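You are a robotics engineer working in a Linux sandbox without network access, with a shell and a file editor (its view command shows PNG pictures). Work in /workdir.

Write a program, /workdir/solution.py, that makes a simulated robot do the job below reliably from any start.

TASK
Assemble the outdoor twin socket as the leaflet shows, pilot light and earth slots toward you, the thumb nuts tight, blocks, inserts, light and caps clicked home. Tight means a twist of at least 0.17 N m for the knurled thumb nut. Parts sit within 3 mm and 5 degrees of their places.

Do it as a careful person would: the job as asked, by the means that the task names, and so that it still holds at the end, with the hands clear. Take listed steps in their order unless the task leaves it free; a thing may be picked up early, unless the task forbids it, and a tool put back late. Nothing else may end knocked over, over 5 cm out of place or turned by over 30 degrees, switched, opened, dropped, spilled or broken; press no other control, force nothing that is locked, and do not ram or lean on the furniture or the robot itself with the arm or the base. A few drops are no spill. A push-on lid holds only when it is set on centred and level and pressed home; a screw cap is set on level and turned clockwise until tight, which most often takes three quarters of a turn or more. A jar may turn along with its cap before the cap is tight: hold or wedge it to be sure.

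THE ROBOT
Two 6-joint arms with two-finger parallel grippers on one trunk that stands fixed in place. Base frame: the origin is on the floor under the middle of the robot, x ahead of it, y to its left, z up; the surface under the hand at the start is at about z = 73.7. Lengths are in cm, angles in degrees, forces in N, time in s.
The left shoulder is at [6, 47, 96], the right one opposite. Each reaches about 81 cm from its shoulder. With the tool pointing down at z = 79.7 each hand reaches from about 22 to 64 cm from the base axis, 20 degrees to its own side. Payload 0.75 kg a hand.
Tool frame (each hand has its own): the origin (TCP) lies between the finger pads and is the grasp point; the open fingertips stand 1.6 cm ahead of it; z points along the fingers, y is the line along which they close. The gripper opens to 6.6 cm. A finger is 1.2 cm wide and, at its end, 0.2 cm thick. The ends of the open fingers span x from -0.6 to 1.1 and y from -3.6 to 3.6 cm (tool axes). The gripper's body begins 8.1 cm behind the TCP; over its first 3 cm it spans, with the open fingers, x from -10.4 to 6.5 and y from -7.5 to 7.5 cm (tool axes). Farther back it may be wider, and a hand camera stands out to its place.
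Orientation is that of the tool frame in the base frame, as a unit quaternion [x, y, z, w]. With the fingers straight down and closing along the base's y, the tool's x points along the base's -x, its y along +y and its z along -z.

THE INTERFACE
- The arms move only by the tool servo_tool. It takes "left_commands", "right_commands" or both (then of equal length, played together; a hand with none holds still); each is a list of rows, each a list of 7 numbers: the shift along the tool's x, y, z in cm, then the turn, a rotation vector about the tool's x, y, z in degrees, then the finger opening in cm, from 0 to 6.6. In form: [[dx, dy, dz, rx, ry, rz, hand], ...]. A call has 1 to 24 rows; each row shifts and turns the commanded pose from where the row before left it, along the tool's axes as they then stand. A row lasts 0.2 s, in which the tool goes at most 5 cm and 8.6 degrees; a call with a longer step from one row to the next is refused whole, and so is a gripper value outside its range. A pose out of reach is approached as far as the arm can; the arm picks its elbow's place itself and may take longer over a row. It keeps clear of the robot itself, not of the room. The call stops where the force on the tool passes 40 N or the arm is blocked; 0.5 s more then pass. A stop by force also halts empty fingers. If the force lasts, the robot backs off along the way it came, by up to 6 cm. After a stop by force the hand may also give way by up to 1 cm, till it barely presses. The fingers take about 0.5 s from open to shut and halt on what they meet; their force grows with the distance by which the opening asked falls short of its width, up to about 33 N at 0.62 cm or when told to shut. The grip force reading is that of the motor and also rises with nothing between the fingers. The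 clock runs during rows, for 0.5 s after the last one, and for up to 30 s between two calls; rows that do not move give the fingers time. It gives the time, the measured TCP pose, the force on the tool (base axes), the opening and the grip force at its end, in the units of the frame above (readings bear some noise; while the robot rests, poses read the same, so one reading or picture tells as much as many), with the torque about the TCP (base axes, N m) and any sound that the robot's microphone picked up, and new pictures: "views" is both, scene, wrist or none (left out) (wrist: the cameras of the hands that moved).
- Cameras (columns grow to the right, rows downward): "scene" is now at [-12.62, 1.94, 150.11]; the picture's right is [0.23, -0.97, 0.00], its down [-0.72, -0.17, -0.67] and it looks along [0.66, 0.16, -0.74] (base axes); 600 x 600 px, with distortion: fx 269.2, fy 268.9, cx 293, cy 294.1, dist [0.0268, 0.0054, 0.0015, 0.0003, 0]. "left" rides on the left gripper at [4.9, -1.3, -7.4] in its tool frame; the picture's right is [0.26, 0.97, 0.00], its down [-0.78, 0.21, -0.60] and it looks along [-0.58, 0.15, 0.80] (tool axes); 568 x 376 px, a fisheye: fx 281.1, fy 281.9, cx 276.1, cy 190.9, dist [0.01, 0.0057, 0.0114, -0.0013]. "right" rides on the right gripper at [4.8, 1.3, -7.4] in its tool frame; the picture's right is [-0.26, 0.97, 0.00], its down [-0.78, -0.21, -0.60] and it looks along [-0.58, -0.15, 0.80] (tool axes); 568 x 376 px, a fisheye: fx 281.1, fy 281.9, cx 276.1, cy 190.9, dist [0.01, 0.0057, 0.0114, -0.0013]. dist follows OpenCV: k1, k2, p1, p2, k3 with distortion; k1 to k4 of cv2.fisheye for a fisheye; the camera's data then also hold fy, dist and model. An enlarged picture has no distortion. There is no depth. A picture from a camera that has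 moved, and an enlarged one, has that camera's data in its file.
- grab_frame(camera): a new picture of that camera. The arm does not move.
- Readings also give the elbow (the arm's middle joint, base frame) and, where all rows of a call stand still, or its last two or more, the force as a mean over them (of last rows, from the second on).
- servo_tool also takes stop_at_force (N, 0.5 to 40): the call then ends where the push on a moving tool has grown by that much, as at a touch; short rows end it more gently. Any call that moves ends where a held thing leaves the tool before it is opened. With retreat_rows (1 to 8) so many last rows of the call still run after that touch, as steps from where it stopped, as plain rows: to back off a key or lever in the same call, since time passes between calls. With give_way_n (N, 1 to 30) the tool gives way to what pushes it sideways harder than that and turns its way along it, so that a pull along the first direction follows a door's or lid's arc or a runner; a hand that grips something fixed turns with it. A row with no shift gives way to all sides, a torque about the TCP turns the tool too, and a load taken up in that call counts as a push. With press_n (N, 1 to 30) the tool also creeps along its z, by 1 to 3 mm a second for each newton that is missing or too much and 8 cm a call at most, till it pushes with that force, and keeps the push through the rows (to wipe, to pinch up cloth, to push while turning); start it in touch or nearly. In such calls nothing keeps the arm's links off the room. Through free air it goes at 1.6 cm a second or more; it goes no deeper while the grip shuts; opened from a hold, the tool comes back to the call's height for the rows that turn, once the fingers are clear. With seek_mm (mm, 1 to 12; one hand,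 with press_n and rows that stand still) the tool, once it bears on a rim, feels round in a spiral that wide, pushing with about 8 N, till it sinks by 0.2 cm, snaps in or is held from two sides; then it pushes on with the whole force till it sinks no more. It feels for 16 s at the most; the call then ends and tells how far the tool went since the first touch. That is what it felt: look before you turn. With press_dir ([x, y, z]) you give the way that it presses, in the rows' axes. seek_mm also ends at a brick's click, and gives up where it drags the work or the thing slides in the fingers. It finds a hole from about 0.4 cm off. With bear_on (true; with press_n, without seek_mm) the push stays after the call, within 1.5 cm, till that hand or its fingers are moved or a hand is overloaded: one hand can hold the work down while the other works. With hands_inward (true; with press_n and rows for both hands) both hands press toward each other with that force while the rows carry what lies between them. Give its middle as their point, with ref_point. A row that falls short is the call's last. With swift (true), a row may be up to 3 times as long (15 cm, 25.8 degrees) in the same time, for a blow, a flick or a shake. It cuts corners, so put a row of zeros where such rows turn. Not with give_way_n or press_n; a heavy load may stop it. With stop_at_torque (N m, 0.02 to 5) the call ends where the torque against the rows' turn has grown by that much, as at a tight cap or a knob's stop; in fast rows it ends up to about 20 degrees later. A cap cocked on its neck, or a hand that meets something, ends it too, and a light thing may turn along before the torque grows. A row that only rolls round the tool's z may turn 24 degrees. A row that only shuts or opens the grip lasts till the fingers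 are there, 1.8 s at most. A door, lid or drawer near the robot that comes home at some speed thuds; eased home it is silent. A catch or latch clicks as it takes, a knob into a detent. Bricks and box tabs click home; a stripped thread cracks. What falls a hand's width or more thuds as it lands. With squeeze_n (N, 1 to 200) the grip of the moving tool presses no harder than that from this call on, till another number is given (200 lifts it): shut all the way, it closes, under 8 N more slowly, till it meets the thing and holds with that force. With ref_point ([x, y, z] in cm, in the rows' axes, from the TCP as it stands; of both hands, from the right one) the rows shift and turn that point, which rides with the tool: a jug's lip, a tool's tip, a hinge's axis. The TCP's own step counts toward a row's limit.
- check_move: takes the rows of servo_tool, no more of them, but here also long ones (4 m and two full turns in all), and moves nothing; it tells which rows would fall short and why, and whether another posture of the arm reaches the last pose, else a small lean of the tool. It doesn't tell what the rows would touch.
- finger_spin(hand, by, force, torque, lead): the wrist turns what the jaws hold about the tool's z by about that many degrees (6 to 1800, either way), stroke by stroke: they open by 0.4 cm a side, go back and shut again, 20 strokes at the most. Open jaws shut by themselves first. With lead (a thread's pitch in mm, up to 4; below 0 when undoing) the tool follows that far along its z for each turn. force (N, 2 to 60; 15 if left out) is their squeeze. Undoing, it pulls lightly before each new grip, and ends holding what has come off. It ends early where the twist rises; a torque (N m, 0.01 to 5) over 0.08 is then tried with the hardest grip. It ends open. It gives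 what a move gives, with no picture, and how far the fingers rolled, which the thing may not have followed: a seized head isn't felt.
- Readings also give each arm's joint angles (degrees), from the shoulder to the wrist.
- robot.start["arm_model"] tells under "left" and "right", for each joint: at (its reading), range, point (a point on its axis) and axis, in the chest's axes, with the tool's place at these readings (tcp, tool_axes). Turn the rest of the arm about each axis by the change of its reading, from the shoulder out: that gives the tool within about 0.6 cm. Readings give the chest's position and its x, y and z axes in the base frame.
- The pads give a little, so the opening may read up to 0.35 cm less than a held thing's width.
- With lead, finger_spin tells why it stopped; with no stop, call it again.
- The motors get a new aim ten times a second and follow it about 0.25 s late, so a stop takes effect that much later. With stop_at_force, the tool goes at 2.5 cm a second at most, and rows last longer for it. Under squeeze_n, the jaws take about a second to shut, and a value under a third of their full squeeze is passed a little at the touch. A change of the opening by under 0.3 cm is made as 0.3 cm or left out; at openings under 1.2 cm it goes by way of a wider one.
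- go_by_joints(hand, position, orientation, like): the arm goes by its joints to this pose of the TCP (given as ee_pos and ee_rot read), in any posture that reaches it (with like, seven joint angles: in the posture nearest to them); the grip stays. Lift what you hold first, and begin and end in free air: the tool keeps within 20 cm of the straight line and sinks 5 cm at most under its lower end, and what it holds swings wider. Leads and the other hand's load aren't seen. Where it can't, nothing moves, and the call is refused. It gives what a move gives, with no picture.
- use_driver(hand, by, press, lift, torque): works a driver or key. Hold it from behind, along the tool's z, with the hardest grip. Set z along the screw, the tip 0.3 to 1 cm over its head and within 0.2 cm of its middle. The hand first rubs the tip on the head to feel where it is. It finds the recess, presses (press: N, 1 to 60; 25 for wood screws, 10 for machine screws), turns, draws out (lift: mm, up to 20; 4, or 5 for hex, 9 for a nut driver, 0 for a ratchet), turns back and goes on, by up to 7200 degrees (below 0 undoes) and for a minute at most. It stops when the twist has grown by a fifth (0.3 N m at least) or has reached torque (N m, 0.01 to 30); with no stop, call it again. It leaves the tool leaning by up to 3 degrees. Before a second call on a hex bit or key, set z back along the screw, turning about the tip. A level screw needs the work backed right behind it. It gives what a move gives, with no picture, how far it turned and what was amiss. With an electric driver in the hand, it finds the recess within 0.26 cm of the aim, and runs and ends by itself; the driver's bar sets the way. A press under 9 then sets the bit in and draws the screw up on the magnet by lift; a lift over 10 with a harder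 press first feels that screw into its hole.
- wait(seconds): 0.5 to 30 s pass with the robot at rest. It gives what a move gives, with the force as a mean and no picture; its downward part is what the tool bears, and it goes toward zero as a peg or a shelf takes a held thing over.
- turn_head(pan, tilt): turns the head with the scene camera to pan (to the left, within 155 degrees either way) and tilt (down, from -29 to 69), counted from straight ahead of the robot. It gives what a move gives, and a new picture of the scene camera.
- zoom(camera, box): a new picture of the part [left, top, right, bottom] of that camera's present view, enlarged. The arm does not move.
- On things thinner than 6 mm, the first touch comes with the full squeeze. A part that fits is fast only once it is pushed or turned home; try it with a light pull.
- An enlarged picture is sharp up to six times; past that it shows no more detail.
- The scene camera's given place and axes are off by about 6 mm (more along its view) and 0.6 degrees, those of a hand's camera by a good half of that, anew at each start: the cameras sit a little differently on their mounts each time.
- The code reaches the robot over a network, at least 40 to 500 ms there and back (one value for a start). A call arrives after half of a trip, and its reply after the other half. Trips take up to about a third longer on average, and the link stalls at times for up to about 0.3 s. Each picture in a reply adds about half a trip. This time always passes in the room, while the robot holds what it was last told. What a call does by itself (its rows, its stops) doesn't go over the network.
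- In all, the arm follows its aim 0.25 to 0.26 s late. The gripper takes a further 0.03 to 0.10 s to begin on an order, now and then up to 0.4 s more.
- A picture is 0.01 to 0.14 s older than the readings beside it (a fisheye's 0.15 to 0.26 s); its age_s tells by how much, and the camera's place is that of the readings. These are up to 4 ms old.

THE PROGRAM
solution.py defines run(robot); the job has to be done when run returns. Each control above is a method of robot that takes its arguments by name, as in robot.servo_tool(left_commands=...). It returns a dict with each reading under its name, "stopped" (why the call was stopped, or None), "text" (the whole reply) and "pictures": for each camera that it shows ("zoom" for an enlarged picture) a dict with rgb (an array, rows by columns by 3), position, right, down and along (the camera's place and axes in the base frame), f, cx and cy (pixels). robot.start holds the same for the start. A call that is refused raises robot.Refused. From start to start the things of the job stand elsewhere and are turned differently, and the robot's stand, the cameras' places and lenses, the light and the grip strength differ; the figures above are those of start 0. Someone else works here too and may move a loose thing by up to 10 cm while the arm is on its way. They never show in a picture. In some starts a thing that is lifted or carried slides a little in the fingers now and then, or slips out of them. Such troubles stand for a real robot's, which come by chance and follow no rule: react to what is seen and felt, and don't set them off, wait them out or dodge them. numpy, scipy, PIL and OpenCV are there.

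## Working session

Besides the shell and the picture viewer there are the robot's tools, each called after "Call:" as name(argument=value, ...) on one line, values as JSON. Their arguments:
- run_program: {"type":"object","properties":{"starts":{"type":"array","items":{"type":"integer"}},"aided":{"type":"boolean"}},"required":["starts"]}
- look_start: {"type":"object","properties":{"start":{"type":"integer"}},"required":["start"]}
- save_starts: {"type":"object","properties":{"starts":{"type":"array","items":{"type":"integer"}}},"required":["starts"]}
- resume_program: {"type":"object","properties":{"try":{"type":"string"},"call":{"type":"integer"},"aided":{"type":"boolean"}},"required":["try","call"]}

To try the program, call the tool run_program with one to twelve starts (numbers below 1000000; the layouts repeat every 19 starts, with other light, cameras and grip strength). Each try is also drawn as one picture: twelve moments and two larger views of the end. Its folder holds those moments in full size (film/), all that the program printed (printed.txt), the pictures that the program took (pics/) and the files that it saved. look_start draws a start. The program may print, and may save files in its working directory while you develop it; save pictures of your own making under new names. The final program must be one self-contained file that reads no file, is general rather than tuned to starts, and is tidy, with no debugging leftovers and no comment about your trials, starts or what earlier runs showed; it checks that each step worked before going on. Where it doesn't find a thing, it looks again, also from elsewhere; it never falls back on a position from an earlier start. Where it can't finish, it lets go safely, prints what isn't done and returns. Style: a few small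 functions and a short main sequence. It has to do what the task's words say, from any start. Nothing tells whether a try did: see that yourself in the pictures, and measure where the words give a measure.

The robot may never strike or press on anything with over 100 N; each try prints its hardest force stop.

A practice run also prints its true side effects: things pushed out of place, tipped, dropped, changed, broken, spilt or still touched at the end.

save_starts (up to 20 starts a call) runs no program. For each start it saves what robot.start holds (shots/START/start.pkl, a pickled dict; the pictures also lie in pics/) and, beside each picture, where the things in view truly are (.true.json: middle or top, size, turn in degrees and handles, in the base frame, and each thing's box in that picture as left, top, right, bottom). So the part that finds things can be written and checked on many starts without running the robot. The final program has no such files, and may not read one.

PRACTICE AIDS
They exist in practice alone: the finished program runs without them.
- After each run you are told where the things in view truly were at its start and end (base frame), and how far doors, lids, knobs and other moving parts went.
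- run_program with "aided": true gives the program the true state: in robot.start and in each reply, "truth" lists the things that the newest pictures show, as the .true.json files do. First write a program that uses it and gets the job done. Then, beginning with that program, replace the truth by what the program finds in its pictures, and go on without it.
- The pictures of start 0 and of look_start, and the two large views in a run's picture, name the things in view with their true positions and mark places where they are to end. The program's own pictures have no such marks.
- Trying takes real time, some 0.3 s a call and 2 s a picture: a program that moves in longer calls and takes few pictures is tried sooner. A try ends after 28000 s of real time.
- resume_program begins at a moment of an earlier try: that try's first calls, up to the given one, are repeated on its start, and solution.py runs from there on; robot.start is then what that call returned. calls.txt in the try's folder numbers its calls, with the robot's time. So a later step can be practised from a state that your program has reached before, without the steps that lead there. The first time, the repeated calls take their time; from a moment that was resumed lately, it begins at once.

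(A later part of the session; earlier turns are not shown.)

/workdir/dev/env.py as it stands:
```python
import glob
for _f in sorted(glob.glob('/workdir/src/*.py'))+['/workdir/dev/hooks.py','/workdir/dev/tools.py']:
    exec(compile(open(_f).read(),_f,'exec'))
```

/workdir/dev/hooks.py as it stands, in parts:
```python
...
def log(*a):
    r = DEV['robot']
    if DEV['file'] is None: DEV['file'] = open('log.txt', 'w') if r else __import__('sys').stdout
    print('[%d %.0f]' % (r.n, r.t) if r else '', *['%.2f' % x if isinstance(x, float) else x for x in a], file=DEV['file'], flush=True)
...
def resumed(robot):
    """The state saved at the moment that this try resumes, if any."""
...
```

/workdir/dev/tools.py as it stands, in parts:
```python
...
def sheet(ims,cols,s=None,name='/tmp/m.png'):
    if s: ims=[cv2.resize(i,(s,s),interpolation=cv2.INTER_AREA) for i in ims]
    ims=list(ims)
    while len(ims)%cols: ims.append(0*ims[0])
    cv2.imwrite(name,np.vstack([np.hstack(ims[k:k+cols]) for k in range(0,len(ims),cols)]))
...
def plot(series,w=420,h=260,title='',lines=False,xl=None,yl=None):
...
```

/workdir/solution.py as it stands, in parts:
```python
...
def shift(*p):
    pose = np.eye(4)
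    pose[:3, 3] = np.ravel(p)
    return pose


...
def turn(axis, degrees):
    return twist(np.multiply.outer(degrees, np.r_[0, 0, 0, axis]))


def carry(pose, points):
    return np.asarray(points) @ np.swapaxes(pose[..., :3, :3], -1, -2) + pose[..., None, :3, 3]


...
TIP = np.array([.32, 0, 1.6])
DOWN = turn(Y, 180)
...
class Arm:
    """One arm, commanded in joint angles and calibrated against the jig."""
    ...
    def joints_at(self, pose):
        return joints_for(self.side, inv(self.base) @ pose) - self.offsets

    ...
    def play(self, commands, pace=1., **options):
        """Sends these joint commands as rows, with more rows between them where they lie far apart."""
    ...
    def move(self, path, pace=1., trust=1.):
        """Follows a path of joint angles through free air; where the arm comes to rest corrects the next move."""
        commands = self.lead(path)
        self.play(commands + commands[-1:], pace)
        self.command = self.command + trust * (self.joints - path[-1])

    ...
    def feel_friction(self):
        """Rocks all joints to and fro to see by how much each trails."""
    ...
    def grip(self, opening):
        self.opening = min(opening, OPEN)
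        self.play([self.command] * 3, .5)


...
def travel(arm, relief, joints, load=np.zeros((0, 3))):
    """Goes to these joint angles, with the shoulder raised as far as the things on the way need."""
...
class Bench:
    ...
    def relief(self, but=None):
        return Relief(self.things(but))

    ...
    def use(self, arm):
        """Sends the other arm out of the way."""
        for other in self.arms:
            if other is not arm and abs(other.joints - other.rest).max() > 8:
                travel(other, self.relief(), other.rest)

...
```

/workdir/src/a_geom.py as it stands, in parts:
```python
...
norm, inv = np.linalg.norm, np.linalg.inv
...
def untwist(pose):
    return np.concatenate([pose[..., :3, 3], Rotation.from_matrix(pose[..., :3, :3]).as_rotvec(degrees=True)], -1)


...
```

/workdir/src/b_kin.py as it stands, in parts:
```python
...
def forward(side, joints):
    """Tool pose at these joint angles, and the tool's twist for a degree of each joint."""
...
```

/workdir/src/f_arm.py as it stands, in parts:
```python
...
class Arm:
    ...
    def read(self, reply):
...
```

View /tmp/m.png

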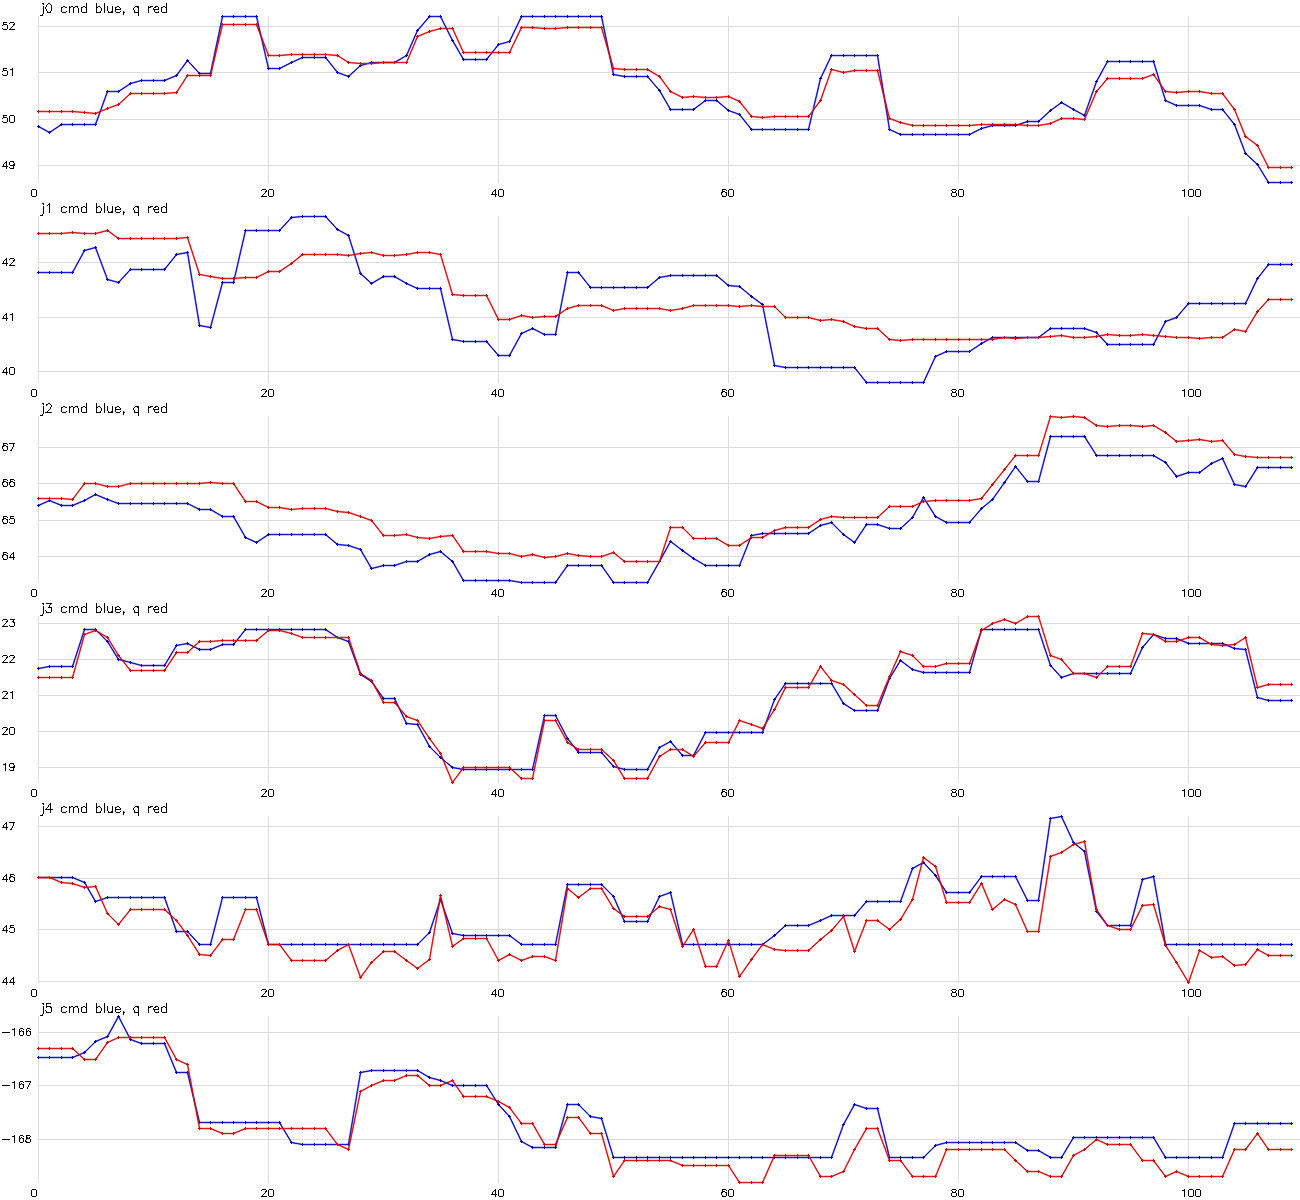

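```bash
cd /workdir && cat > /tmp/a.py <<'E'
exec(open('/workdir/dev/env.py').read())
np.set_printoptions(precision=2)
D=pickle.load(open(f'runs/012_start6/id.pkl','rb')); rec=D['data'][1]; side=D['side']
c=np.array([r['cmds'][-1] for r in rec]); q=np.array([r['q'] for r in rec])
for k in [*range(20,46),*range(55,64),*range(97,108)]:
    r=rec[k]; hold=sum((x==r['cmds'][-1]).all() for x in r['cmds'])-1; n=len(r['cmds'])-hold
    a,b=forward(side,c[k-1])[0],forward(side,c[k])[0]; t=untwist(inv(a)@b)
    print(k,n,hold,'dc',c[k]-c[k-1],'|%.2f %.2f|'%(norm(t[:3]),norm(t[3:])),'dq',q[k]-q[k-1],'q-c',q[k]-c[k])
for st in (1,6,12):
  D=pickle.load(open(f'runs/012_start{st}/id.pkl','rb')); rec=D['data'][1]
  c=np.array([r['cmds'][-1] for r in rec]); q=np.array([r['q'] for r in rec]); dc=np.diff(c,axis=0); m=abs(dc).sum(1)>0
  e=(q-c)[1:]; A=np.c_[dc,np.sign(dc),(q-c)[:-1],np.ones(len(dc))][m]
  co=np.linalg.lstsq(A,e[m],rcond=None)[0]; res=e[m]-A@co; print(st,'sd',e[m].std(0),'res',res.std(0)); print(np.corrcoef(res.T))
E
python3 /tmp/a.py | sed -E 's/ +/ /g; s/\[ /[/g'
```

```text
20 1 3 dc [-1.13 0. 0.21 0. -0.92 0. ] |1.36 1.61| dq [-0.66 0.1 -0.16 0.28 -0.68 0. ] q-c [0.28 -0.76 0.74 -0.04 0.01 -0.11]
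21 1 3 dc [0. 0. 0. 0. 0. 0.] |0.00 0.00| dq [0. 0. 0. 0. 0. 0.] q-c [0.28 -0.76 0.74 -0.04 0.01 -0.11]
22 1 1 dc [0.14 0.23 0. 0. 0. -0.37] |0.30 0.49| dq [0.02 0.16 -0.04 -0.09 -0.31 0. ] q-c [0.16 -0.83 0.7 -0.13 -0.3 0.26]
23 3 6 dc [0.09 0.04 0. 0. 0. -0.04] |0.11 0.13| dq [-0.01 0.16 0.03 -0.11 0.01 0. ] q-c [0.06 -0.71 0.74 -0.24 -0.3 0.29]
24 1 2 dc [0. 0. 0. 0. 0. 0.] |0.00 0.00| dq [0. 0. 0. 0. 0. 0.] q-c [0.06 -0.71 0.74 -0.24 -0.3 0.29]
25 1 3 dc [0. 0. 0. 0. 0. 0.] |0.00 0.00| dq [0. 0. 0. 0. 0. 0.] q-c [0.06 -0.71 0.74 -0.24 -0.3 0.29]
26 1 0 dc [-0.33 -0.24 -0.26 -0.23 0. 0. ] |0.61 0.60| dq [-0.01 0.01 -0.1 -0. 0.2 -0.3 ] q-c [0.37 -0.46 0.89 -0.01 -0.1 -0.01]
27 2 0 dc [-0.09 -0.11 -0.04 -0.12 0. 0. ] |0.19 0.19| dq [-0.15 -0.01 -0.01 0.01 0.1 -0.1 ] q-c [0.31 -0.36 0.92 0.11 0. -0.11]
28 3 1 dc [0.24 -0.7 -0.12 -0.91 0. 1.34] |0.78 0.80| dq [-0.01 0.03 -0.12 -1. -0.63 1.1 ] q-c [0.06 0.37 0.91 0.03 -0.63 -0.35]
29 1 6 dc [0.07 -0.18 -0.51 -0.19 0. 0.04] |0.58 0.70| dq [0. 0.01 -0.12 -0.2 0.28 0.1 ] q-c [-0.01 0.56 1.3 0.02 -0.34 -0.29]
30 1 6 dc [0. 0.13 0.08 -0.48 0. 0. ] |0.27 0.52| dq [0.01 -0.05 -0.4 -0.6 0.22 0.1 ] q-c [-0. 0.38 0.82 -0.1 -0.12 -0.19]
31 1 0 dc [0. 0. 0. 0. 0. 0.] |0.00 0.00| dq [0. 0. 0. 0. 0. 0.] q-c [-0. 0.38 0.82 -0.1 -0.12 -0.19]
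32 1 6 dc [0.16 -0.13 0.11 -0.69 0. 0. ] |0.07 0.75| dq [-0. 0.01 0.02 -0.4 -0.19 0.1 ] q-c [-0.16 0.52 0.73 0.19 -0.31 -0.09]
33 1 6 dc [0.53 -0.1 0. -0.03 0. 0. ] |0.59 0.55| dq [0.56 0.04 -0.08 -0.1 -0.15 0. ] q-c [-0.13 0.65 0.64 0.12 -0.46 -0.09]
34 1 1 dc [0.31 0. 0.17 -0.6 0.25 -0.13] |0.36 0.98| dq [0.11 0. -0.01 -0.51 0.17 -0.2 ] q-c [-0.33 0.65 0.46 0.21 -0.54 -0.16]
35 3 6 dc [0. 0. 0.1 -0.33 0.63 -0.07] |0.30 0.81| dq [0.06 -0.02 0.04 -0.4 1.26 0. ] q-c [-0.27 0.63 0.4 0.13 0.09 -0.09]
36 2 1 dc [-0.52 -0.94 -0.28 -0.27 -0.65 -0.1 ] |1.55 1.98| dq [0.01 -0.74 0.02 -0.8 -1. 0.1 ] q-c [0.26 0.83 0.69 -0.4 -0.26 0.1 ]
37 3 1 dc [-0.42 -0.04 -0.53 -0.04 -0.04 0. ] |0.68 0.73| dq [-0.52 -0.02 -0.42 0.41 0.17 -0.3 ] q-c [0.16 0.85 0.8 0.06 -0.06 -0.2 ]
38 1 8 dc [0. 0. 0. 0. 0. 0.] |0.00 0.00| dq [-0.01 -0. -0.01 -0. -0.01 0. ] q-c [0.15 0.85 0.79 0.05 -0.06 -0.2 ]
39 1 1 dc [0. 0. 0. 0. 0. 0.] |0.00 0.00| dq [0. 0. 0. 0. 0. 0.] q-c [0.15 0.85 0.79 0.05 -0.06 -0.2 ]
40 3 1 dc [0.33 -0.25 0. 0. 0. -0.34] |0.46 0.72| dq [-0. -0.45 -0.05 0. -0.42 -0.1 ] q-c [-0.18 0.65 0.74 0.06 -0.48 0.05]
41 2 0 dc [0.05 0. 0. 0. 0. -0.22] |0.06 0.27| dq [0. -0. 0.01 0. 0.1 -0.1 ] q-c [-0.24 0.65 0.75 0.06 -0.38 0.17]
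42 3 0 dc [0.55 0.4 -0.04 0. -0.19 -0.48] |0.72 0.93| dq [0.55 0.07 -0.09 -0.31 -0.12 -0.3 ] q-c [-0.24 0.32 0.7 -0.25 -0.31 0.35]
43 3 3 dc [0. 0.09 0. 0. 0. -0.1 ] |0.10 0.12| dq [-0. -0.03 0.06 0. 0.08 0. ] q-c [-0.24 0.2 0.76 -0.25 -0.23 0.45]
44 2 1 dc [0. -0.11 0. 1.5 0. 0. ] |0.42 1.50| dq [-0.02 0.02 -0.08 1.59 0.01 -0.4 ] q-c [-0.27 0.34 0.68 -0.15 -0.23 0.05]
45 1 6 dc [0. 0. 0. 0. 0. 0.] |0.00 0.00| dq [0. -0.01 0.02 -0. -0.08 0. ] q-c [-0.26 0.33 0.7 -0.15 -0.31 0.05]
55 1 6 dc [-0.41 0.04 0.56 0.17 0.09 0. ] |0.63 0.82| dq [-0.32 -0.03 0.96 0.19 -0.05 0. ] q-c [0.39 -0.64 0.38 -0.21 -0.32 -0.05]
56 3 0 dc [0. 0. -0.27 -0.38 -1.01 0. ] |0.54 1.32| dq [-0.13 0.04 -0.01 -0.01 -0.73 -0.1 ] q-c [0.25 -0.61 0.64 0.16 -0.04 -0.15]
57 3 6 dc [0. 0. -0.2 0. -0.01 0. ] |0.17 0.22| dq [0.02 0.05 -0.29 -0.2 0.32 0. ] q-c [0.27 -0.56 0.55 -0.03 0.29 -0.15]
58 3 0 dc [0.2 0. -0.19 0.63 0. 0. ] |0.41 0.64| dq [-0.02 0. -0. 0.4 -0.7 0. ] q-c [0.06 -0.55 0.74 -0.27 -0.41 -0.15]
59 1 4 dc [0. 0. 0. 0. 0. 0.] |0.00 0.00| dq [0.01 0.01 -0.01 0. -0.01 0. ] q-c [0.06 -0.55 0.73 -0.27 -0.42 -0.15]
60 3 3 dc [-0.23 -0.18 0. 0. 0. 0. ] |0.33 0.29| dq [0.01 -0.01 -0.2 0. 0.5 0. ] q-c [0.3 -0.37 0.53 -0.27 0.08 -0.15]
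61 2 6 dc [-0.07 -0.03 0. 0. 0. 0. ] |0.09 0.08| dq [-0.09 -0.02 0. 0.6 -0.69 -0.3 ] q-c [0.28 -0.36 0.54 0.33 -0.61 -0.45]
62 3 3 dc [-0.32 -0.17 0.82 0. 0. 0. ] |0.60 0.73| dq [-0.33 0.02 0.24 -0.11 0.32 0. ] q-c [0.27 -0.17 -0.05 0.22 -0.29 -0.45]
63 1 6 dc [0. -0.16 0.04 0. 0. 0. ] |0.15 0.12| dq [-0.01 -0.01 -0.02 -0.1 0.29 0. ] q-c [0.26 -0.03 -0.11 0.12 0.01 -0.45]
97 2 1 dc [0. 0. 0. 0.35 0.06 0. ] |0.09 0.36| dq [0.08 -0.02 0.02 -0.01 0.02 0. ] q-c [-0.28 0.15 0.81 0.01 -0.54 -0.43]
98 2 3 dc [-0.84 0.42 -0.19 -0.12 -1.33 -0.38] |1.19 1.54| dq [-0.36 -0.02 -0.17 -0.2 -0.8 -0.3 ] q-c [0.19 -0.28 0.84 -0.06 -0.01 -0.35]
99 3 0 dc [-0.11 0.08 -0.39 0. 0. 0. ] |0.28 0.33| dq [-0.02 -0.02 -0.25 0. -0.33 0.1 ] q-c [0.29 -0.38 0.97 -0.06 -0.34 -0.25]
100 1 0 dc [0. 0.26 0.11 -0.13 0. 0. ] |0.37 0.39| dq [0.02 0.01 0.03 0.1 -0.38 -0.1 ] q-c [0.31 -0.62 0.89 0.17 -0.72 -0.35]
101 1 1 dc [0. 0. 0. 0. 0. 0.] |0.00 0.00| dq [-0.01 -0.03 0.02 -0. 0.62 0. ] q-c [0.3 -0.65 0.91 0.17 -0.1 -0.35]
102 1 3 dc [-0.09 0. 0.25 0. 0. 0. ] |0.22 0.26| dq [-0.03 0.03 -0.04 -0.2 -0.14 0. ] q-c [0.35 -0.62 0.62 -0.03 -0.24 -0.35]
103 1 6 dc [0. 0. 0.15 0. 0. 0. ] |0.12 0.15| dq [0. -0. 0.02 -0. 0.01 0. ] q-c [0.35 -0.62 0.49 -0.03 -0.23 -0.35]
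104 1 3 dc [-0.32 0. -0.73 -0.13 0. 0.64] |0.70 1.00| dq [-0.35 0.15 -0.39 0.01 -0.17 0.5 ] q-c [0.32 -0.48 0.83 0.1 -0.4 -0.49]
105 3 3 dc [-0.63 0. -0.05 -0.03 0. 0. ] |0.70 0.63| dq [-0.58 -0.04 -0.05 0.2 0.02 0. ] q-c [0.37 -0.52 0.83 0.33 -0.38 -0.49]
106 1 1 dc [-0.23 0.46 0.53 -1.32 0. 0. ] |1.16 1.61| dq [-0.19 0.37 -0.03 -1.39 0.29 0.3 ] q-c [0.4 -0.62 0.28 0.26 -0.09 -0.19]
107 2 3 dc [-0.38 0.25 0. -0.08 0. 0. ] |0.52 0.44| dq [-0.46 0.22 -0.01 0.09 -0.12 -0.3 ] q-c [0.32 -0.65 0.27 0.43 -0.21 -0.49]
1 sd [0.27 0.59 0.34 0.18 0.3 0.23] res [0.1 0.09 0.19 0.15 0.25 0.13]
[[1. -0.23 -0. -0.21 -0.12 0.18]
 [-0.23 1. -0.33 0.02 0.32 -0.02]
 [-0. -0.33 1. 0.3 -0.69 -0.22]
 [-0.21 0.02 0.3 1. -0.27 -0.5 ]
 [-0.12 0.32 -0.69 -0.27 1. 0.23]
 [0.18 -0.02 -0.22 -0.5 0.23 1. ]]
6 sd [0.26 0.6 0.31 0.22 0.24 0.26] res [0.1 0.09 0.13 0.17 0.19 0.16]
[[1. -0.13 -0.03 -0.36 -0.04 0.23]
 [-0.13 1. -0.32 0.07 0.27 0.21]
 [-0.03 -0.32 1. 0.16 -0.38 -0.21]
 [-0.36 0.07 0.16 1. -0.29 -0.62]
 [-0.04 0.27 -0.38 -0.29 1. 0.3 ]
 [0.23 0.21 -0.21 -0.62 0.3 1. ]]
12 sd [0.26 0.54 0.39 0.19 0.3 0.25] res [0.09 0.09 0.21 0.14 0.25 0.14]
[[1. 0.24 0.05 -0.12 -0.1 0.13]
 [0.24 1. -0.48 -0.22 0.35 0.19]
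 [0.05 -0.48 1. 0.37 -0.6 -0.37]
 [-0.12 -0.22 0.37 1. -0.35 -0.65]
 [-0.1 0.35 -0.6 -0.35 1. 0.32]
 [0.13 0.19 -0.37 -0.65 0.32 1. ]]
```

```bash
cd /workdir && cat > dev/e9.py <<'E'

def run(robot):
    robot, bench = resumed(robot)
    arm = bench.arms[0]; bench.use(arm); relief = bench.relief()
    tool = shift(0, 0, 12) @ turn(Z, -35) @ turn(Y, -18) @ turn(Z, 60) @ DOWN
    arm.opening = 2.
    travel(arm, relief, arm.joints_at(tool)); arm.grip(2.)
    data = {}
    def go(name, rows, **k):
        arm.read(robot.servo_tool(left_commands=[[*map(float, r), 2.] for r in rows], **k))
        data.setdefault(name, []).append((arm.reply['time'], arm.joints.copy(), np.array(arm.reply['left_ee_pos']), arm.force))
    O = np.zeros(6); e = np.eye(6)
    for size in (1e-5, 1e-3, 1e-2, 5e-2):
        for k in range(24): go('x%g' % size, [size * (-1) ** k * e[0], O, O])
    for k in range(24): go('rz', [1e-2 * (-1) ** k * e[5], O, O])
    for k in range(24): go('six', [1e-3 * (-1) ** k * e[0]] * 6 + [O, O])
    for k in range(24): go('stopf', [1e-2 * (-1) ** k * e[0], O, O], stop_at_force=30)
    for k in range(24): go('swift', [1e-2 * (-1) ** k * e[0], O, O], swift=True)
    for k in range(24): go('back', [.5 * e[2], .5 * e[2], -.5 * e[2], -.5 * e[2], O, O])
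    for k in range(24): go('slowback', [.5 * e[2], .5 * e[2]] + [-.1 * e[2]] * 10 + [O, O])
    for k in range(24): go('zero', [O, O, O])
    pickle.dump(data, open('id.pkl', 'wb'))
    p, r = arm.reply['left_ee_pos'], arm.reply['left_ee_rot']
    for k in range(16):
        arm.read(robot.go_by_joints(hand='left', position=p, orientation=r))
        data.setdefault('joints', []).append((arm.reply['time'], arm.joints.copy(), np.array(arm.reply['left_ee_pos']), arm.force))
    for k in range(16): go('give', [1e-2 * (-1) ** k * e[0], O, O], give_way_n=20)
    pickle.dump(data, open('id.pkl', 'wb'))
E
cat src/*.py dev/hooks.py dev/e9.py > solution.py
```

```text
(no output)
```

Call:
resume_program(try="011_start3", call=64, aided=true)

```text
start 3: the program ran to its end; ended at 650 s after 301 calls; force stops 0; side effects: none; picture: runs/013_start3/film.png
truly, at the start (base frame, cm): orange gasket middle [41.8, 28.9, 77.3], turned -97.0 degrees; blue socket panel middle [56.7, 27.1, 78.0], turned -97.0 degrees; grey cable grommet middle [36.3, -7.8, 77.4], turned 116.0 degrees; grey cable grommet middle [59.4, 3.8, 77.4], turned -125.0 degrees; red terminal block middle [30.0, -23.5, 76.6], turned 37.0 degrees; blue terminal block middle [29.1, -14.6, 76.6], turned -65.0 degrees; green terminal block middle [33.4, -11.3, 77.0], turned -97.0 degrees; knurled thumb nut middle [51.5, -11.1, 76.5], turned -124.0 degrees; knurled thumb nut middle [35.7, -1.8, 76.5], turned 135.0 degrees; knurled thumb nut middle [45.7, -21.9, 76.5], turned -97.0 degrees; knurled thumb nut middle [40.1, -27.5, 76.5], turned 152.0 degrees; cream socket insert middle [44.2, -34.6, 76.7], turned -23.0 degrees; grey weather cap middle [58.7, -6.2, 77.1], turned -111.0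 degrees; cream socket insert middle [56.8, -26.9, 77.5], turned 41.0 degrees; grey weather cap middle [37.5, 6.6, 77.1], turned 22.0 degrees; red pilot light middle [36.9, -19.8, 76.6], turned -116.0 degrees
truly, at the end (base frame, cm): orange gasket middle [41.8, 28.9, 77.3], turned -97.0 degrees; blue socket panel middle [56.7, 27.1, 78.0], turned -97.0 degrees; grey cable grommet middle [36.3, -7.8, 77.4], turned 116.0 degrees; red terminal block middle [30.0, -23.5, 76.6], turned 37.0 degrees; blue terminal block middle [29.1, -14.6, 76.6], turned -65.0 degrees; green terminal block middle [33.4, -11.3, 77.0], turned -97.0 degrees; knurled thumb nut middle [51.5, -11.1, 76.5], turned -124.0 degrees; knurled thumb nut middle [35.7, -1.8, 76.5], turned 135.0 degrees; knurled thumb nut middle [45.7, -21.9, 76.5], turned -97.0 degrees; knurled thumb nut middle [40.1, -27.5, 76.5], turned 152.0 degrees; cream socket insert middle [44.2, -34.6, 76.7], turned -23.0 degrees; grey weather cap middle [58.7, -6.2, 77.1], turned -111.0 degrees; cream socket insert middle [56.8, -26.9, 77.5], turned 41.0 degrees; grey weather cap middle [37.5, 6.6, 77.1], turned 22.0 degrees; red pilot light middle [36.9, -19.8, 76.6], turned -116.0 degrees; blue socket housing middle [48.9, 3.9, 79.7], turned -97.0 degrees
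```

```bash
cd /workdir && head -5 runs/013_start3/log.txt | cut -c1-250; cat > /tmp/a.py <<'E'
exec(open('/workdir/dev/env.py').read())
D=pickle.load(open('runs/013_start3/id.pkl','rb')); ims=[]
for k,v in D.items():
    t,q,p,f=(np.array(x) for x in zip(*v))
    print('%-9s dt %.2f'%(k,np.diff(t).mean()),'q sd',q[2:].std(0),'p sd',p[2:].std(0),'f sd',f[2:].std(0))
    ims.append(plot([(t,q[:,j]-q[:,j].mean()) for j in range(6)],lines=True,title=k,h=220,yl=(-.7,.7)))
print(q[-1]); sheet(ims,3)
E
python3 /tmp/a.py
```

```text
[64 0] RESUMED (np.float64(0.09999999999999787), '/workdir/runs/011_start3/state/64.pkl')
x1e-05    dt 1.37 q sd [0.003 0.003 0.004 0.001 0.004 0.   ] p sd [0.    0.005 0.004] f sd [0.533 0.498 0.428]
x0.001    dt 1.37 q sd [0.002 0.002 0.005 0.001 0.08  0.042] p sd [0.017 0.017 0.004] f sd [1.022 0.924 0.469]
x0.01     dt 1.37 q sd [0.    0.012 0.023 0.    0.032 0.   ] p sd [0.01  0.01  0.005] f sd [1.477 1.441 0.536]
x0.05     dt 1.37 q sd [0.008 0.095 0.086 0.002 0.139 0.   ] p sd [0.032 0.037 0.074] f sd [1.569 1.805 0.618]
rz        dt 1.37 q sd [0.001 0.012 0.072 0.    0.182 0.   ] p sd [0.024 0.025 0.018] f sd [1.446 1.57  0.319]
six       dt 2.38 q sd [0. 0. 0. 0. 0. 0.] p sd [0. 0. 0.] f sd [0.484 0.392 0.45 ]
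stopf     dt 1.37 q sd [0.003 0.006 0.042 0.001 0.093 0.   ] p sd [0.017 0.017 0.017] f sd [1.544 1.505 0.53 ]
swift     dt 1.38 q sd [0.002 0.02  0.072 0.001 0.04  0.   ] p sd [0.027 0.025 0.022] f sd [1.785 1.695 0.537]
back      dt 1.97 q sd [0.009 0.034 0.178 0.003 0.141 0.   ] p sd [0.055 0.055 0.113] f sd [1.529 1.652 0.358]
slowback  dt 3.57 q sd [0.007 0.086 0.122 0.002 0.113 0.   ] p sd [0.033 0.04  0.057] f sd [1.606 1.539 0.506]
zero      dt 1.37 q sd [0. 0. 0. 0. 0. 0.] p sd [0. 0. 0.] f sd [0.425 0.483 0.521]
joints    dt 0.98 q sd [0. 0. 0. 0. 0. 0.] p sd [0. 0. 0.] f sd [0.61  0.576 0.648]
give      dt 1.37 q sd [0.003 0.003 0.004 0.001 0.003 0.   ] p sd [0.005 0.    0.005] f sd [0.464 0.333 0.495]
[-45.113  48.401  56.685   0.396  59.986 -62.1  ]
```

View /tmp/m.png

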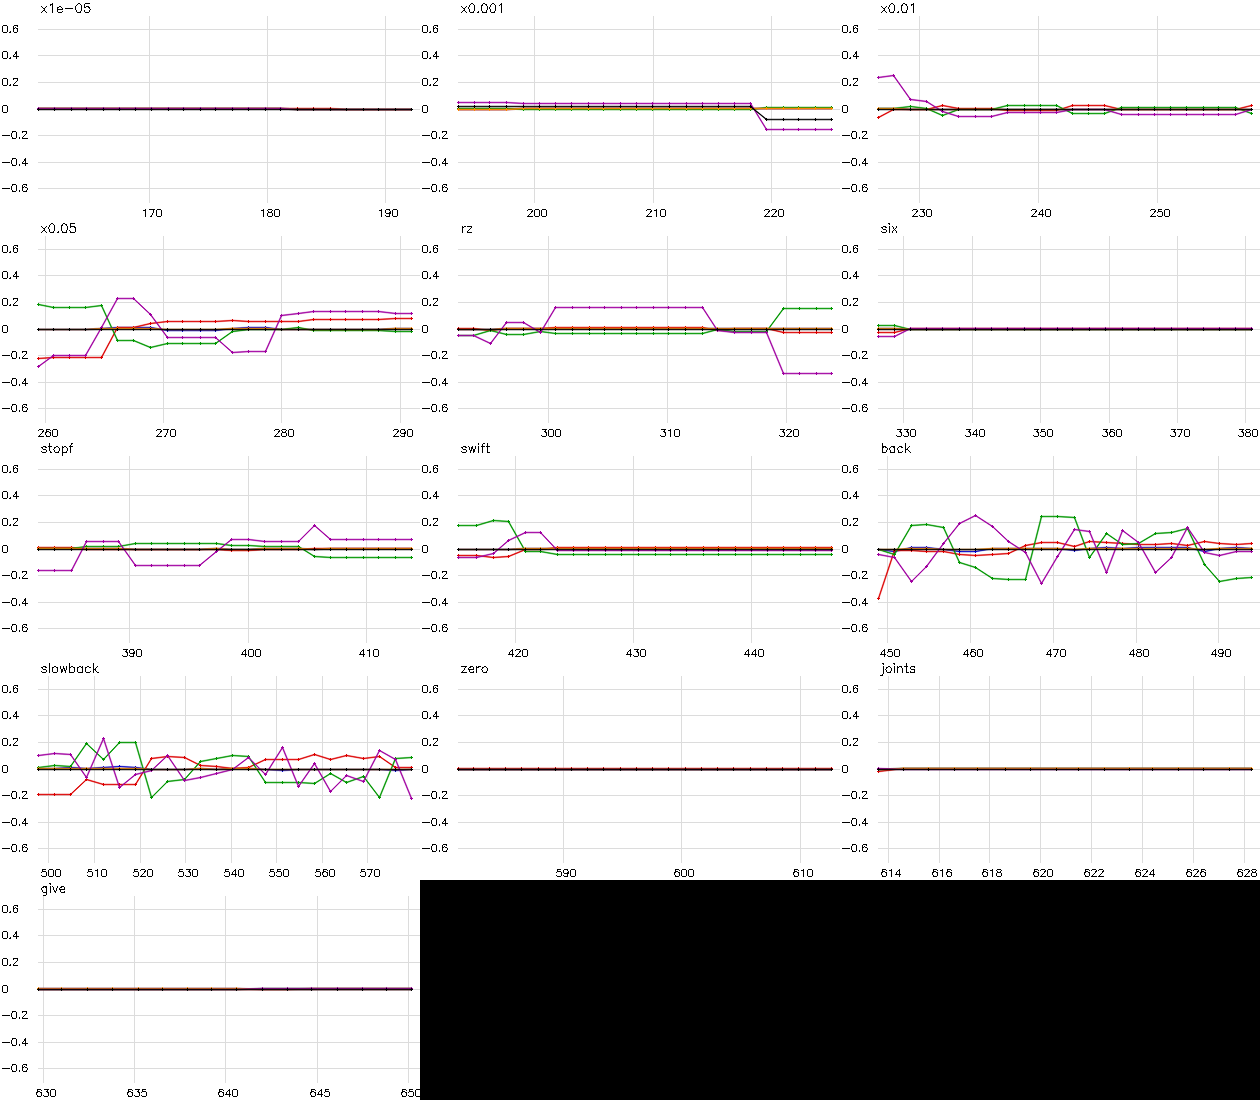

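```bash
cd /workdir && cat > /tmp/a.py <<'E'
exec(open('/workdir/dev/env.py').read())
np.set_printoptions(precision=1)
D=pickle.load(open('runs/013_start3/id.pkl','rb')); ims=[]
for k,v in D.items():
    t,q,p,f=(np.array(x) for x in zip(*v))
    print('%-9s'%k,f@[.707,-.707,0])
E
python3 /tmp/a.py
```

```text
x1e-05    [-7.6 -6.8 -6.8 -6.6 -6.3 -6.2 -6.2 -7.2 -6.6 -6.2 -7.  -7.1 -5.8 -6.4 -6.5 -7.6 -6.5 -6.8 -6.8 -6.2 -6.6 -6.6 -7.3 -7.1]
x0.001    [-6.6 -6.2 -6.5 -6.6 -6.1 -5.8 -5.4 -6.9 -6.9 -6.6 -7.3 -6.7 -7.1 -6.9 -6.8 -6.5 -6.6 -7.2 -6.9 -4.7 -3.9 -4.2 -3.5 -2.8]
x0.01     [-7.2 -5.5 -4.2 -1.3  0.2 -1.5 -1.1 -1.5 -4.6 -4.9 -5.2 -5.3  0.1 -0.5 -0.6 -0.8 -1.8 -0.6 -4.4 -4.2 -5.2 -4.  -4.3 -0.5]
x0.05     [ 3.6 -2.1 -1.2 -2.4 -4.4 -6.7 -2.9 -0.3  1.5  0.8  1.1  0.9  2.3 -2.1 -1.8 -5.8 -5.2 -0.4 -0.1 -0.6 -0.8 -0.2 -0.5 -0.8]
rz        [ 2.1  2.9  3.  -0.8  0.1  1.5 -3.7 -4.2 -2.  -3.1 -3.  -3.3 -2.5 -2.8 -3.8 -3.3 -3.1 -1.2 -0.4 -1.1  0.9  1.1  1.5  1.5]
six       [1.7 0.8 2.1 2.1 1.2 0.8 0.8 1.3 1.2 0.8 1.8 1.4 0.4 1.6 0.5 1.5 1.2 1.4 0.8 0.6 1.6 1.  1.3 1.9]
stopf     [ 1.3  1.5  1.3 -1.4 -1.1 -0.4  1.6  0.3 -0.9 -0.4  0.6 -3.9 -4.2 -4.5 -4.  -4.7 -3.4 -6.6 -1.4 -1.6 -2.  -1.9 -1.2 -1.8]
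swift     [-0.4 -1.3 -4.5 -3.7 -7.8 -3.4  0.1 -0.8 -0.6 -0.8 -0.1 -0.4 -0.5 -0.1 -0.5  0.7  0.6  2.3  2.2 -0.5 -1.3 -1.   2.8  2.8]
back      [ 4.5  3.2  6.2  6.   2.6  5.2  0.5  4.   3.9  5.7  6.8  1.8 -2.   1.2  6.6  1.8  4.2  5.6  5.5  2.5  4.5  4.3  5.5  3.3]
slowback  [ 0.1  0.9  2.5  4.  -0.5  3.9  1.5  5.2  4.5  7.3  7.4  5.4  3.7  3.2  8.7  1.1  5.6  6.5  4.   4.6  4.   4.3  7.6  5.5]
zero      [5.3 5.6 5.5 5.7 4.9 5.2 5.1 5.4 5.2 4.7 5.3 4.9 5.3 5.6 4.7 5.8 5.3 5.7 5.2 4.4 5.9 5.9 5.4 5.5]
joints    [-0.4  0.4  0.4  1.3  0.4  0.3  1.3  0.7  0.9  1.   2.1  0.5  0.5 -0.1  1.3 -0.1]
give      [ 1.2 -0.8  0.8  1.9  0.6  0.4  0.9  0.7  0.4  1.5  0.6  1.2  1.   0.4  0.6  0.2]
```

```bash
cd /workdir && cat > dev/e9.py <<'E'

def run(robot):
    robot, bench = resumed(robot)
    arm = bench.arms[0]; bench.use(arm); relief = bench.relief()
    tool = shift(0, 0, 13) @ turn(Z, -15) @ turn(Y, -22) @ turn(Z, 60) @ DOWN
    arm.opening = 2.
    travel(arm, relief, arm.joints_at(tool)); arm.grip(2.)
    data = []; home = arm.command.copy()
    for options in (dict(give_way_n=30), {}):
        rng = np.random.default_rng(1); rec = []; sign = np.ones(6)
        for k in range(110):
            sign = np.where(abs(arm.command - home) > 1.6, -np.sign(arm.command - home), sign * np.where(rng.random(6) < .08, -1, 1))
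            step = sign * np.exp(rng.uniform(np.log(.04), np.log(.6), 6)) * (rng.random(6) < .7)
            if 60 < k < 80: step[3:] = 0
            if 80 < k < 100: step[:3] = 0
            goal = arm.command + step
            n, hold = rng.integers(1, 4), rng.choice([0, 1, 3])
            cmds = [*np.linspace(arm.command, goal, n + 1)[1:], *[goal] * hold]
            arm.play(cmds, .5, **options)
            rec.append(dict(cmds=cmds, t=arm.reply['time'], q=arm.joints.copy(), reply={k: v for k, v in arm.reply.items() if k.startswith(arm.side)}))
        data.append(rec)
    pickle.dump(dict(side=arm.side, data=data), open('id.pkl', 'wb'))
E
cat src/*.py dev/hooks.py dev/e9.py > solution.py
cat > /tmp/a.py <<'E'
exec(open('/workdir/dev/env.py').read())
ims=[]
D=pickle.load(open(sorted(glob.glob('runs/*/id.pkl'))[-1],'rb'))
for j in range(6):
    s=[]
    for rec in D['data']:
        c=np.array([r['cmds'][-1] for r in rec]); q=np.array([r['q'] for r in rec]); k=np.arange(len(c))
        ims.append(plot([(k,c[:,j]),(k,q[:,j])],w=700,h=200,lines=True,title=f'j{j} cmd blue, q red'))
sheet(ims,len(D['data']))
E
```

```text
(no output)
```

Call:
resume_program(try="011_start3", call=64, aided=true)

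```text
start 3: the program ran to its end; ended at 488 s after 225 calls; force stops 0; side effects: none; picture: runs/014_start3/film.png
truly, at the start (base frame, cm): orange gasket middle [41.8, 28.9, 77.3], turned -97.0 degrees; blue socket panel middle [56.7, 27.1, 78.0], turned -97.0 degrees; grey cable grommet middle [36.3, -7.8, 77.4], turned 116.0 degrees; grey cable grommet middle [59.4, 3.8, 77.4], turned -125.0 degrees; red terminal block middle [30.0, -23.5, 76.6], turned 37.0 degrees; blue terminal block middle [29.1, -14.6, 76.6], turned -65.0 degrees; green terminal block middle [33.4, -11.3, 77.0], turned -97.0 degrees; knurled thumb nut middle [51.5, -11.1, 76.5], turned -124.0 degrees; knurled thumb nut middle [35.7, -1.8, 76.5], turned 135.0 degrees; knurled thumb nut middle [45.7, -21.9, 76.5], turned -97.0 degrees; knurled thumb nut middle [40.1, -27.5, 76.5], turned 152.0 degrees; cream socket insert middle [44.2, -34.6, 76.7], turned -23.0 degrees; grey weather cap middle [58.7, -6.2, 77.1], turned -111.0 degrees; cream socket insert middle [56.8, -26.9, 77.5], turned 41.0 degrees; grey weather cap middle [37.5, 6.6, 77.1], turned 22.0 degrees; red pilot light middle [36.9, -19.8, 76.6], turned -116.0 degrees
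truly, at the end (base frame, cm): orange gasket middle [41.8, 28.9, 77.3], turned -97.0 degrees; blue socket panel middle [56.7, 27.1, 78.0], turned -97.0 degrees; grey cable grommet middle [36.3, -7.8, 77.4], turned 116.0 degrees; grey cable grommet middle [59.4, 3.8, 77.4], turned -125.0 degrees; red terminal block middle [30.0, -23.5, 76.6], turned 37.0 degrees; blue terminal block middle [29.1, -14.6, 76.6], turned -65.0 degrees; green terminal block middle [33.4, -11.3, 77.0], turned -97.0 degrees; knurled thumb nut middle [51.5, -11.1, 76.5], turned -124.0 degrees; knurled thumb nut middle [35.7, -1.8, 76.5], turned 135.0 degrees; knurled thumb nut middle [45.7, -21.9, 76.5], turned -97.0 degrees; knurled thumb nut middle [40.1, -27.5, 76.5], turned 152.0 degrees; cream socket insert middle [44.2, -34.6, 76.7], turned -23.0 degrees; grey weather cap middle [58.7, -6.2, 77.1], turned -111.0 degrees; cream socket insert middle [56.8, -26.9, 77.5], turned 41.0 degrees; grey weather cap middle [37.5, 6.6, 77.1], turned 22.0 degrees; red pilot light middle [36.9, -19.8, 76.6], turned -116.0 degrees
```

```bash
cd /workdir && python3 /tmp/a.py; head -5 runs/014_start3/log.txt | cut -c1-300
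```

```text
[64 0] RESUMED (np.float64(0.09999999999999787), '/workdir/runs/011_start3/state/64.pkl')
```

View /tmp/m.png

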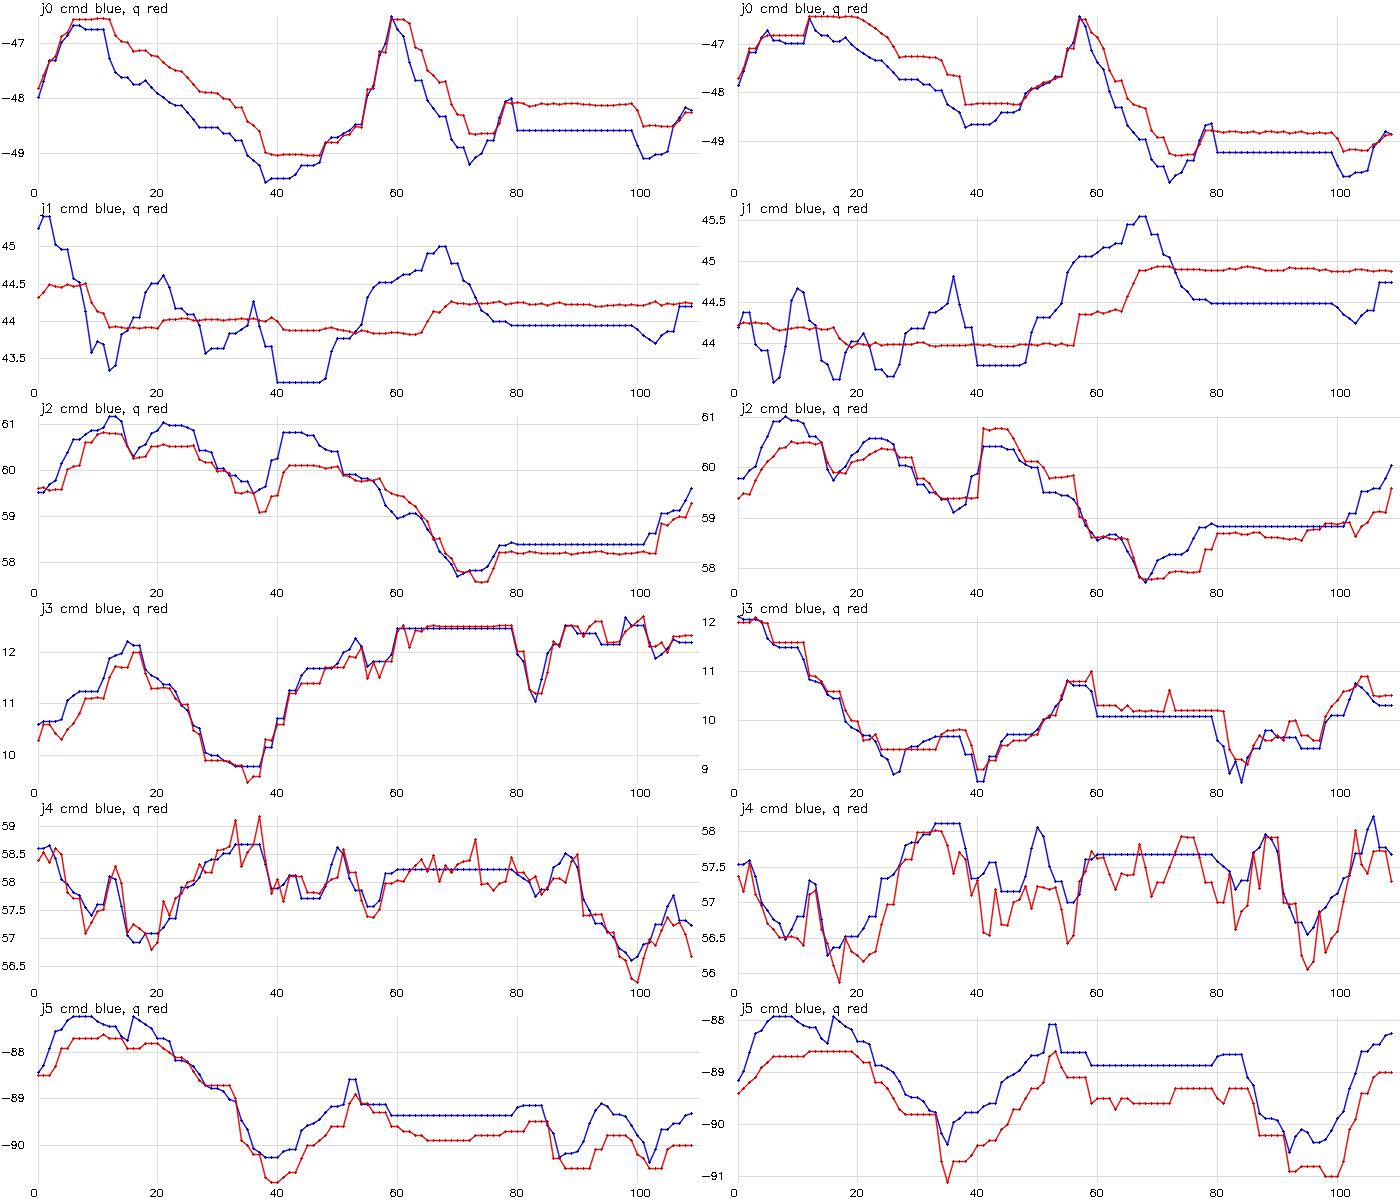

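```bash
cd /workdir
cat > dev/e9.py <<'E'

def run(robot):
    robot, _ = resumed(robot)
    other = Arm(robot, 'right'); other.move([other.rest])
    arm = Arm(robot, 'left'); arm.opening = 2.
    home = np.array([-42, 44, 55, 10, 62, -60.])
    arm.move([home - [0, 8, 0, 0, 0, 0]]); arm.move([home], .3); arm.feel_friction(); log(arm.friction)
    arm.friction[3:] = .12, .1, .2
    rng = np.random.default_rng(1); data = {}
    tip = lambda q: carry(forward('left', q)[0], [TIP + Z])[0]
    def slope(): return np.array([(tip(arm.joints + .01 * e) - tip(arm.joints)) / .01 for e in np.eye(6)]).T
    def landing():
        p, s = tip(arm.joints), slope()[:, 1]
        return (p - s * (p[2] - p0[2]) / s[2])[:2]
    p0 = tip(arm.joints); arm.play([arm.joints] * 2, .3)
    for k in range(60):
        n, lead = (1, 3, 8)[k % 3], (0, .12)[k // 3 % 2]
        target = p0[:2] + rng.uniform(-.25, .25, 2); errs = []
        for i in range(8):
            err = target - landing(); errs.append(err)
            if norm(err) < .035: break
            s = slope(); s = s - np.outer(s[:, 1], s[2] / s[2, 1])
            d = np.linalg.solve(s[:2, 3:5], err); c = arm.command.copy()
            c[3:5] += np.where(abs(d) > .06, (.6 if i else 1) * d + lead * np.sign(d), 0)
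            arm.play([c] * 2, .5)
        before, q0 = target - landing(), arm.joints
        c = arm.command.copy(); c[1] = arm.joints[1] + arm.friction[1] + .5
        arm.play([*np.linspace(arm.command, c, n + 1)[1:], c], .5)
        after, q1 = target - landing(), arm.joints
        c = arm.command.copy(); c[1] = home[1] - 1.5 - arm.friction[1]
        arm.play([*np.linspace(arm.command, c, n + 1)[1:], c], .5)
        data.setdefault((n, lead), []).append((errs, before, after, q1 - q0, arm.joints - q1))
    pickle.dump(data, open('id.pkl', 'wb'))
E
cat src/*.py dev/hooks.py dev/e9.py > solution.py
cat > /tmp/a.py <<'E'
exec(open('/workdir/dev/env.py').read())
np.set_printoptions(precision=2)
R=turn(Z,-44)[:2,:2]
for fn in sorted(glob.glob('runs/015*/id.pkl')):
    D=pickle.load(open(fn,'rb')); print(fn,open(fn.replace('id.pkl','log.txt')).readline().strip())
    for k,v in sorted(D.items()):
        errs,b,a,dq,uq=zip(*v); a=np.array(a)@R; b=np.array(b)@R
        print(k,'aims %.1f'%np.mean([len(e)-1 for e in errs]),'before mm',10*np.sqrt((b**2).mean(0)),'after',10*np.sqrt((a**2).mean(0)),'mean',10*a.mean(0),'dq',np.mean(dq,0),'sd',np.std(dq,0))
E
```

```text
(no output)
```

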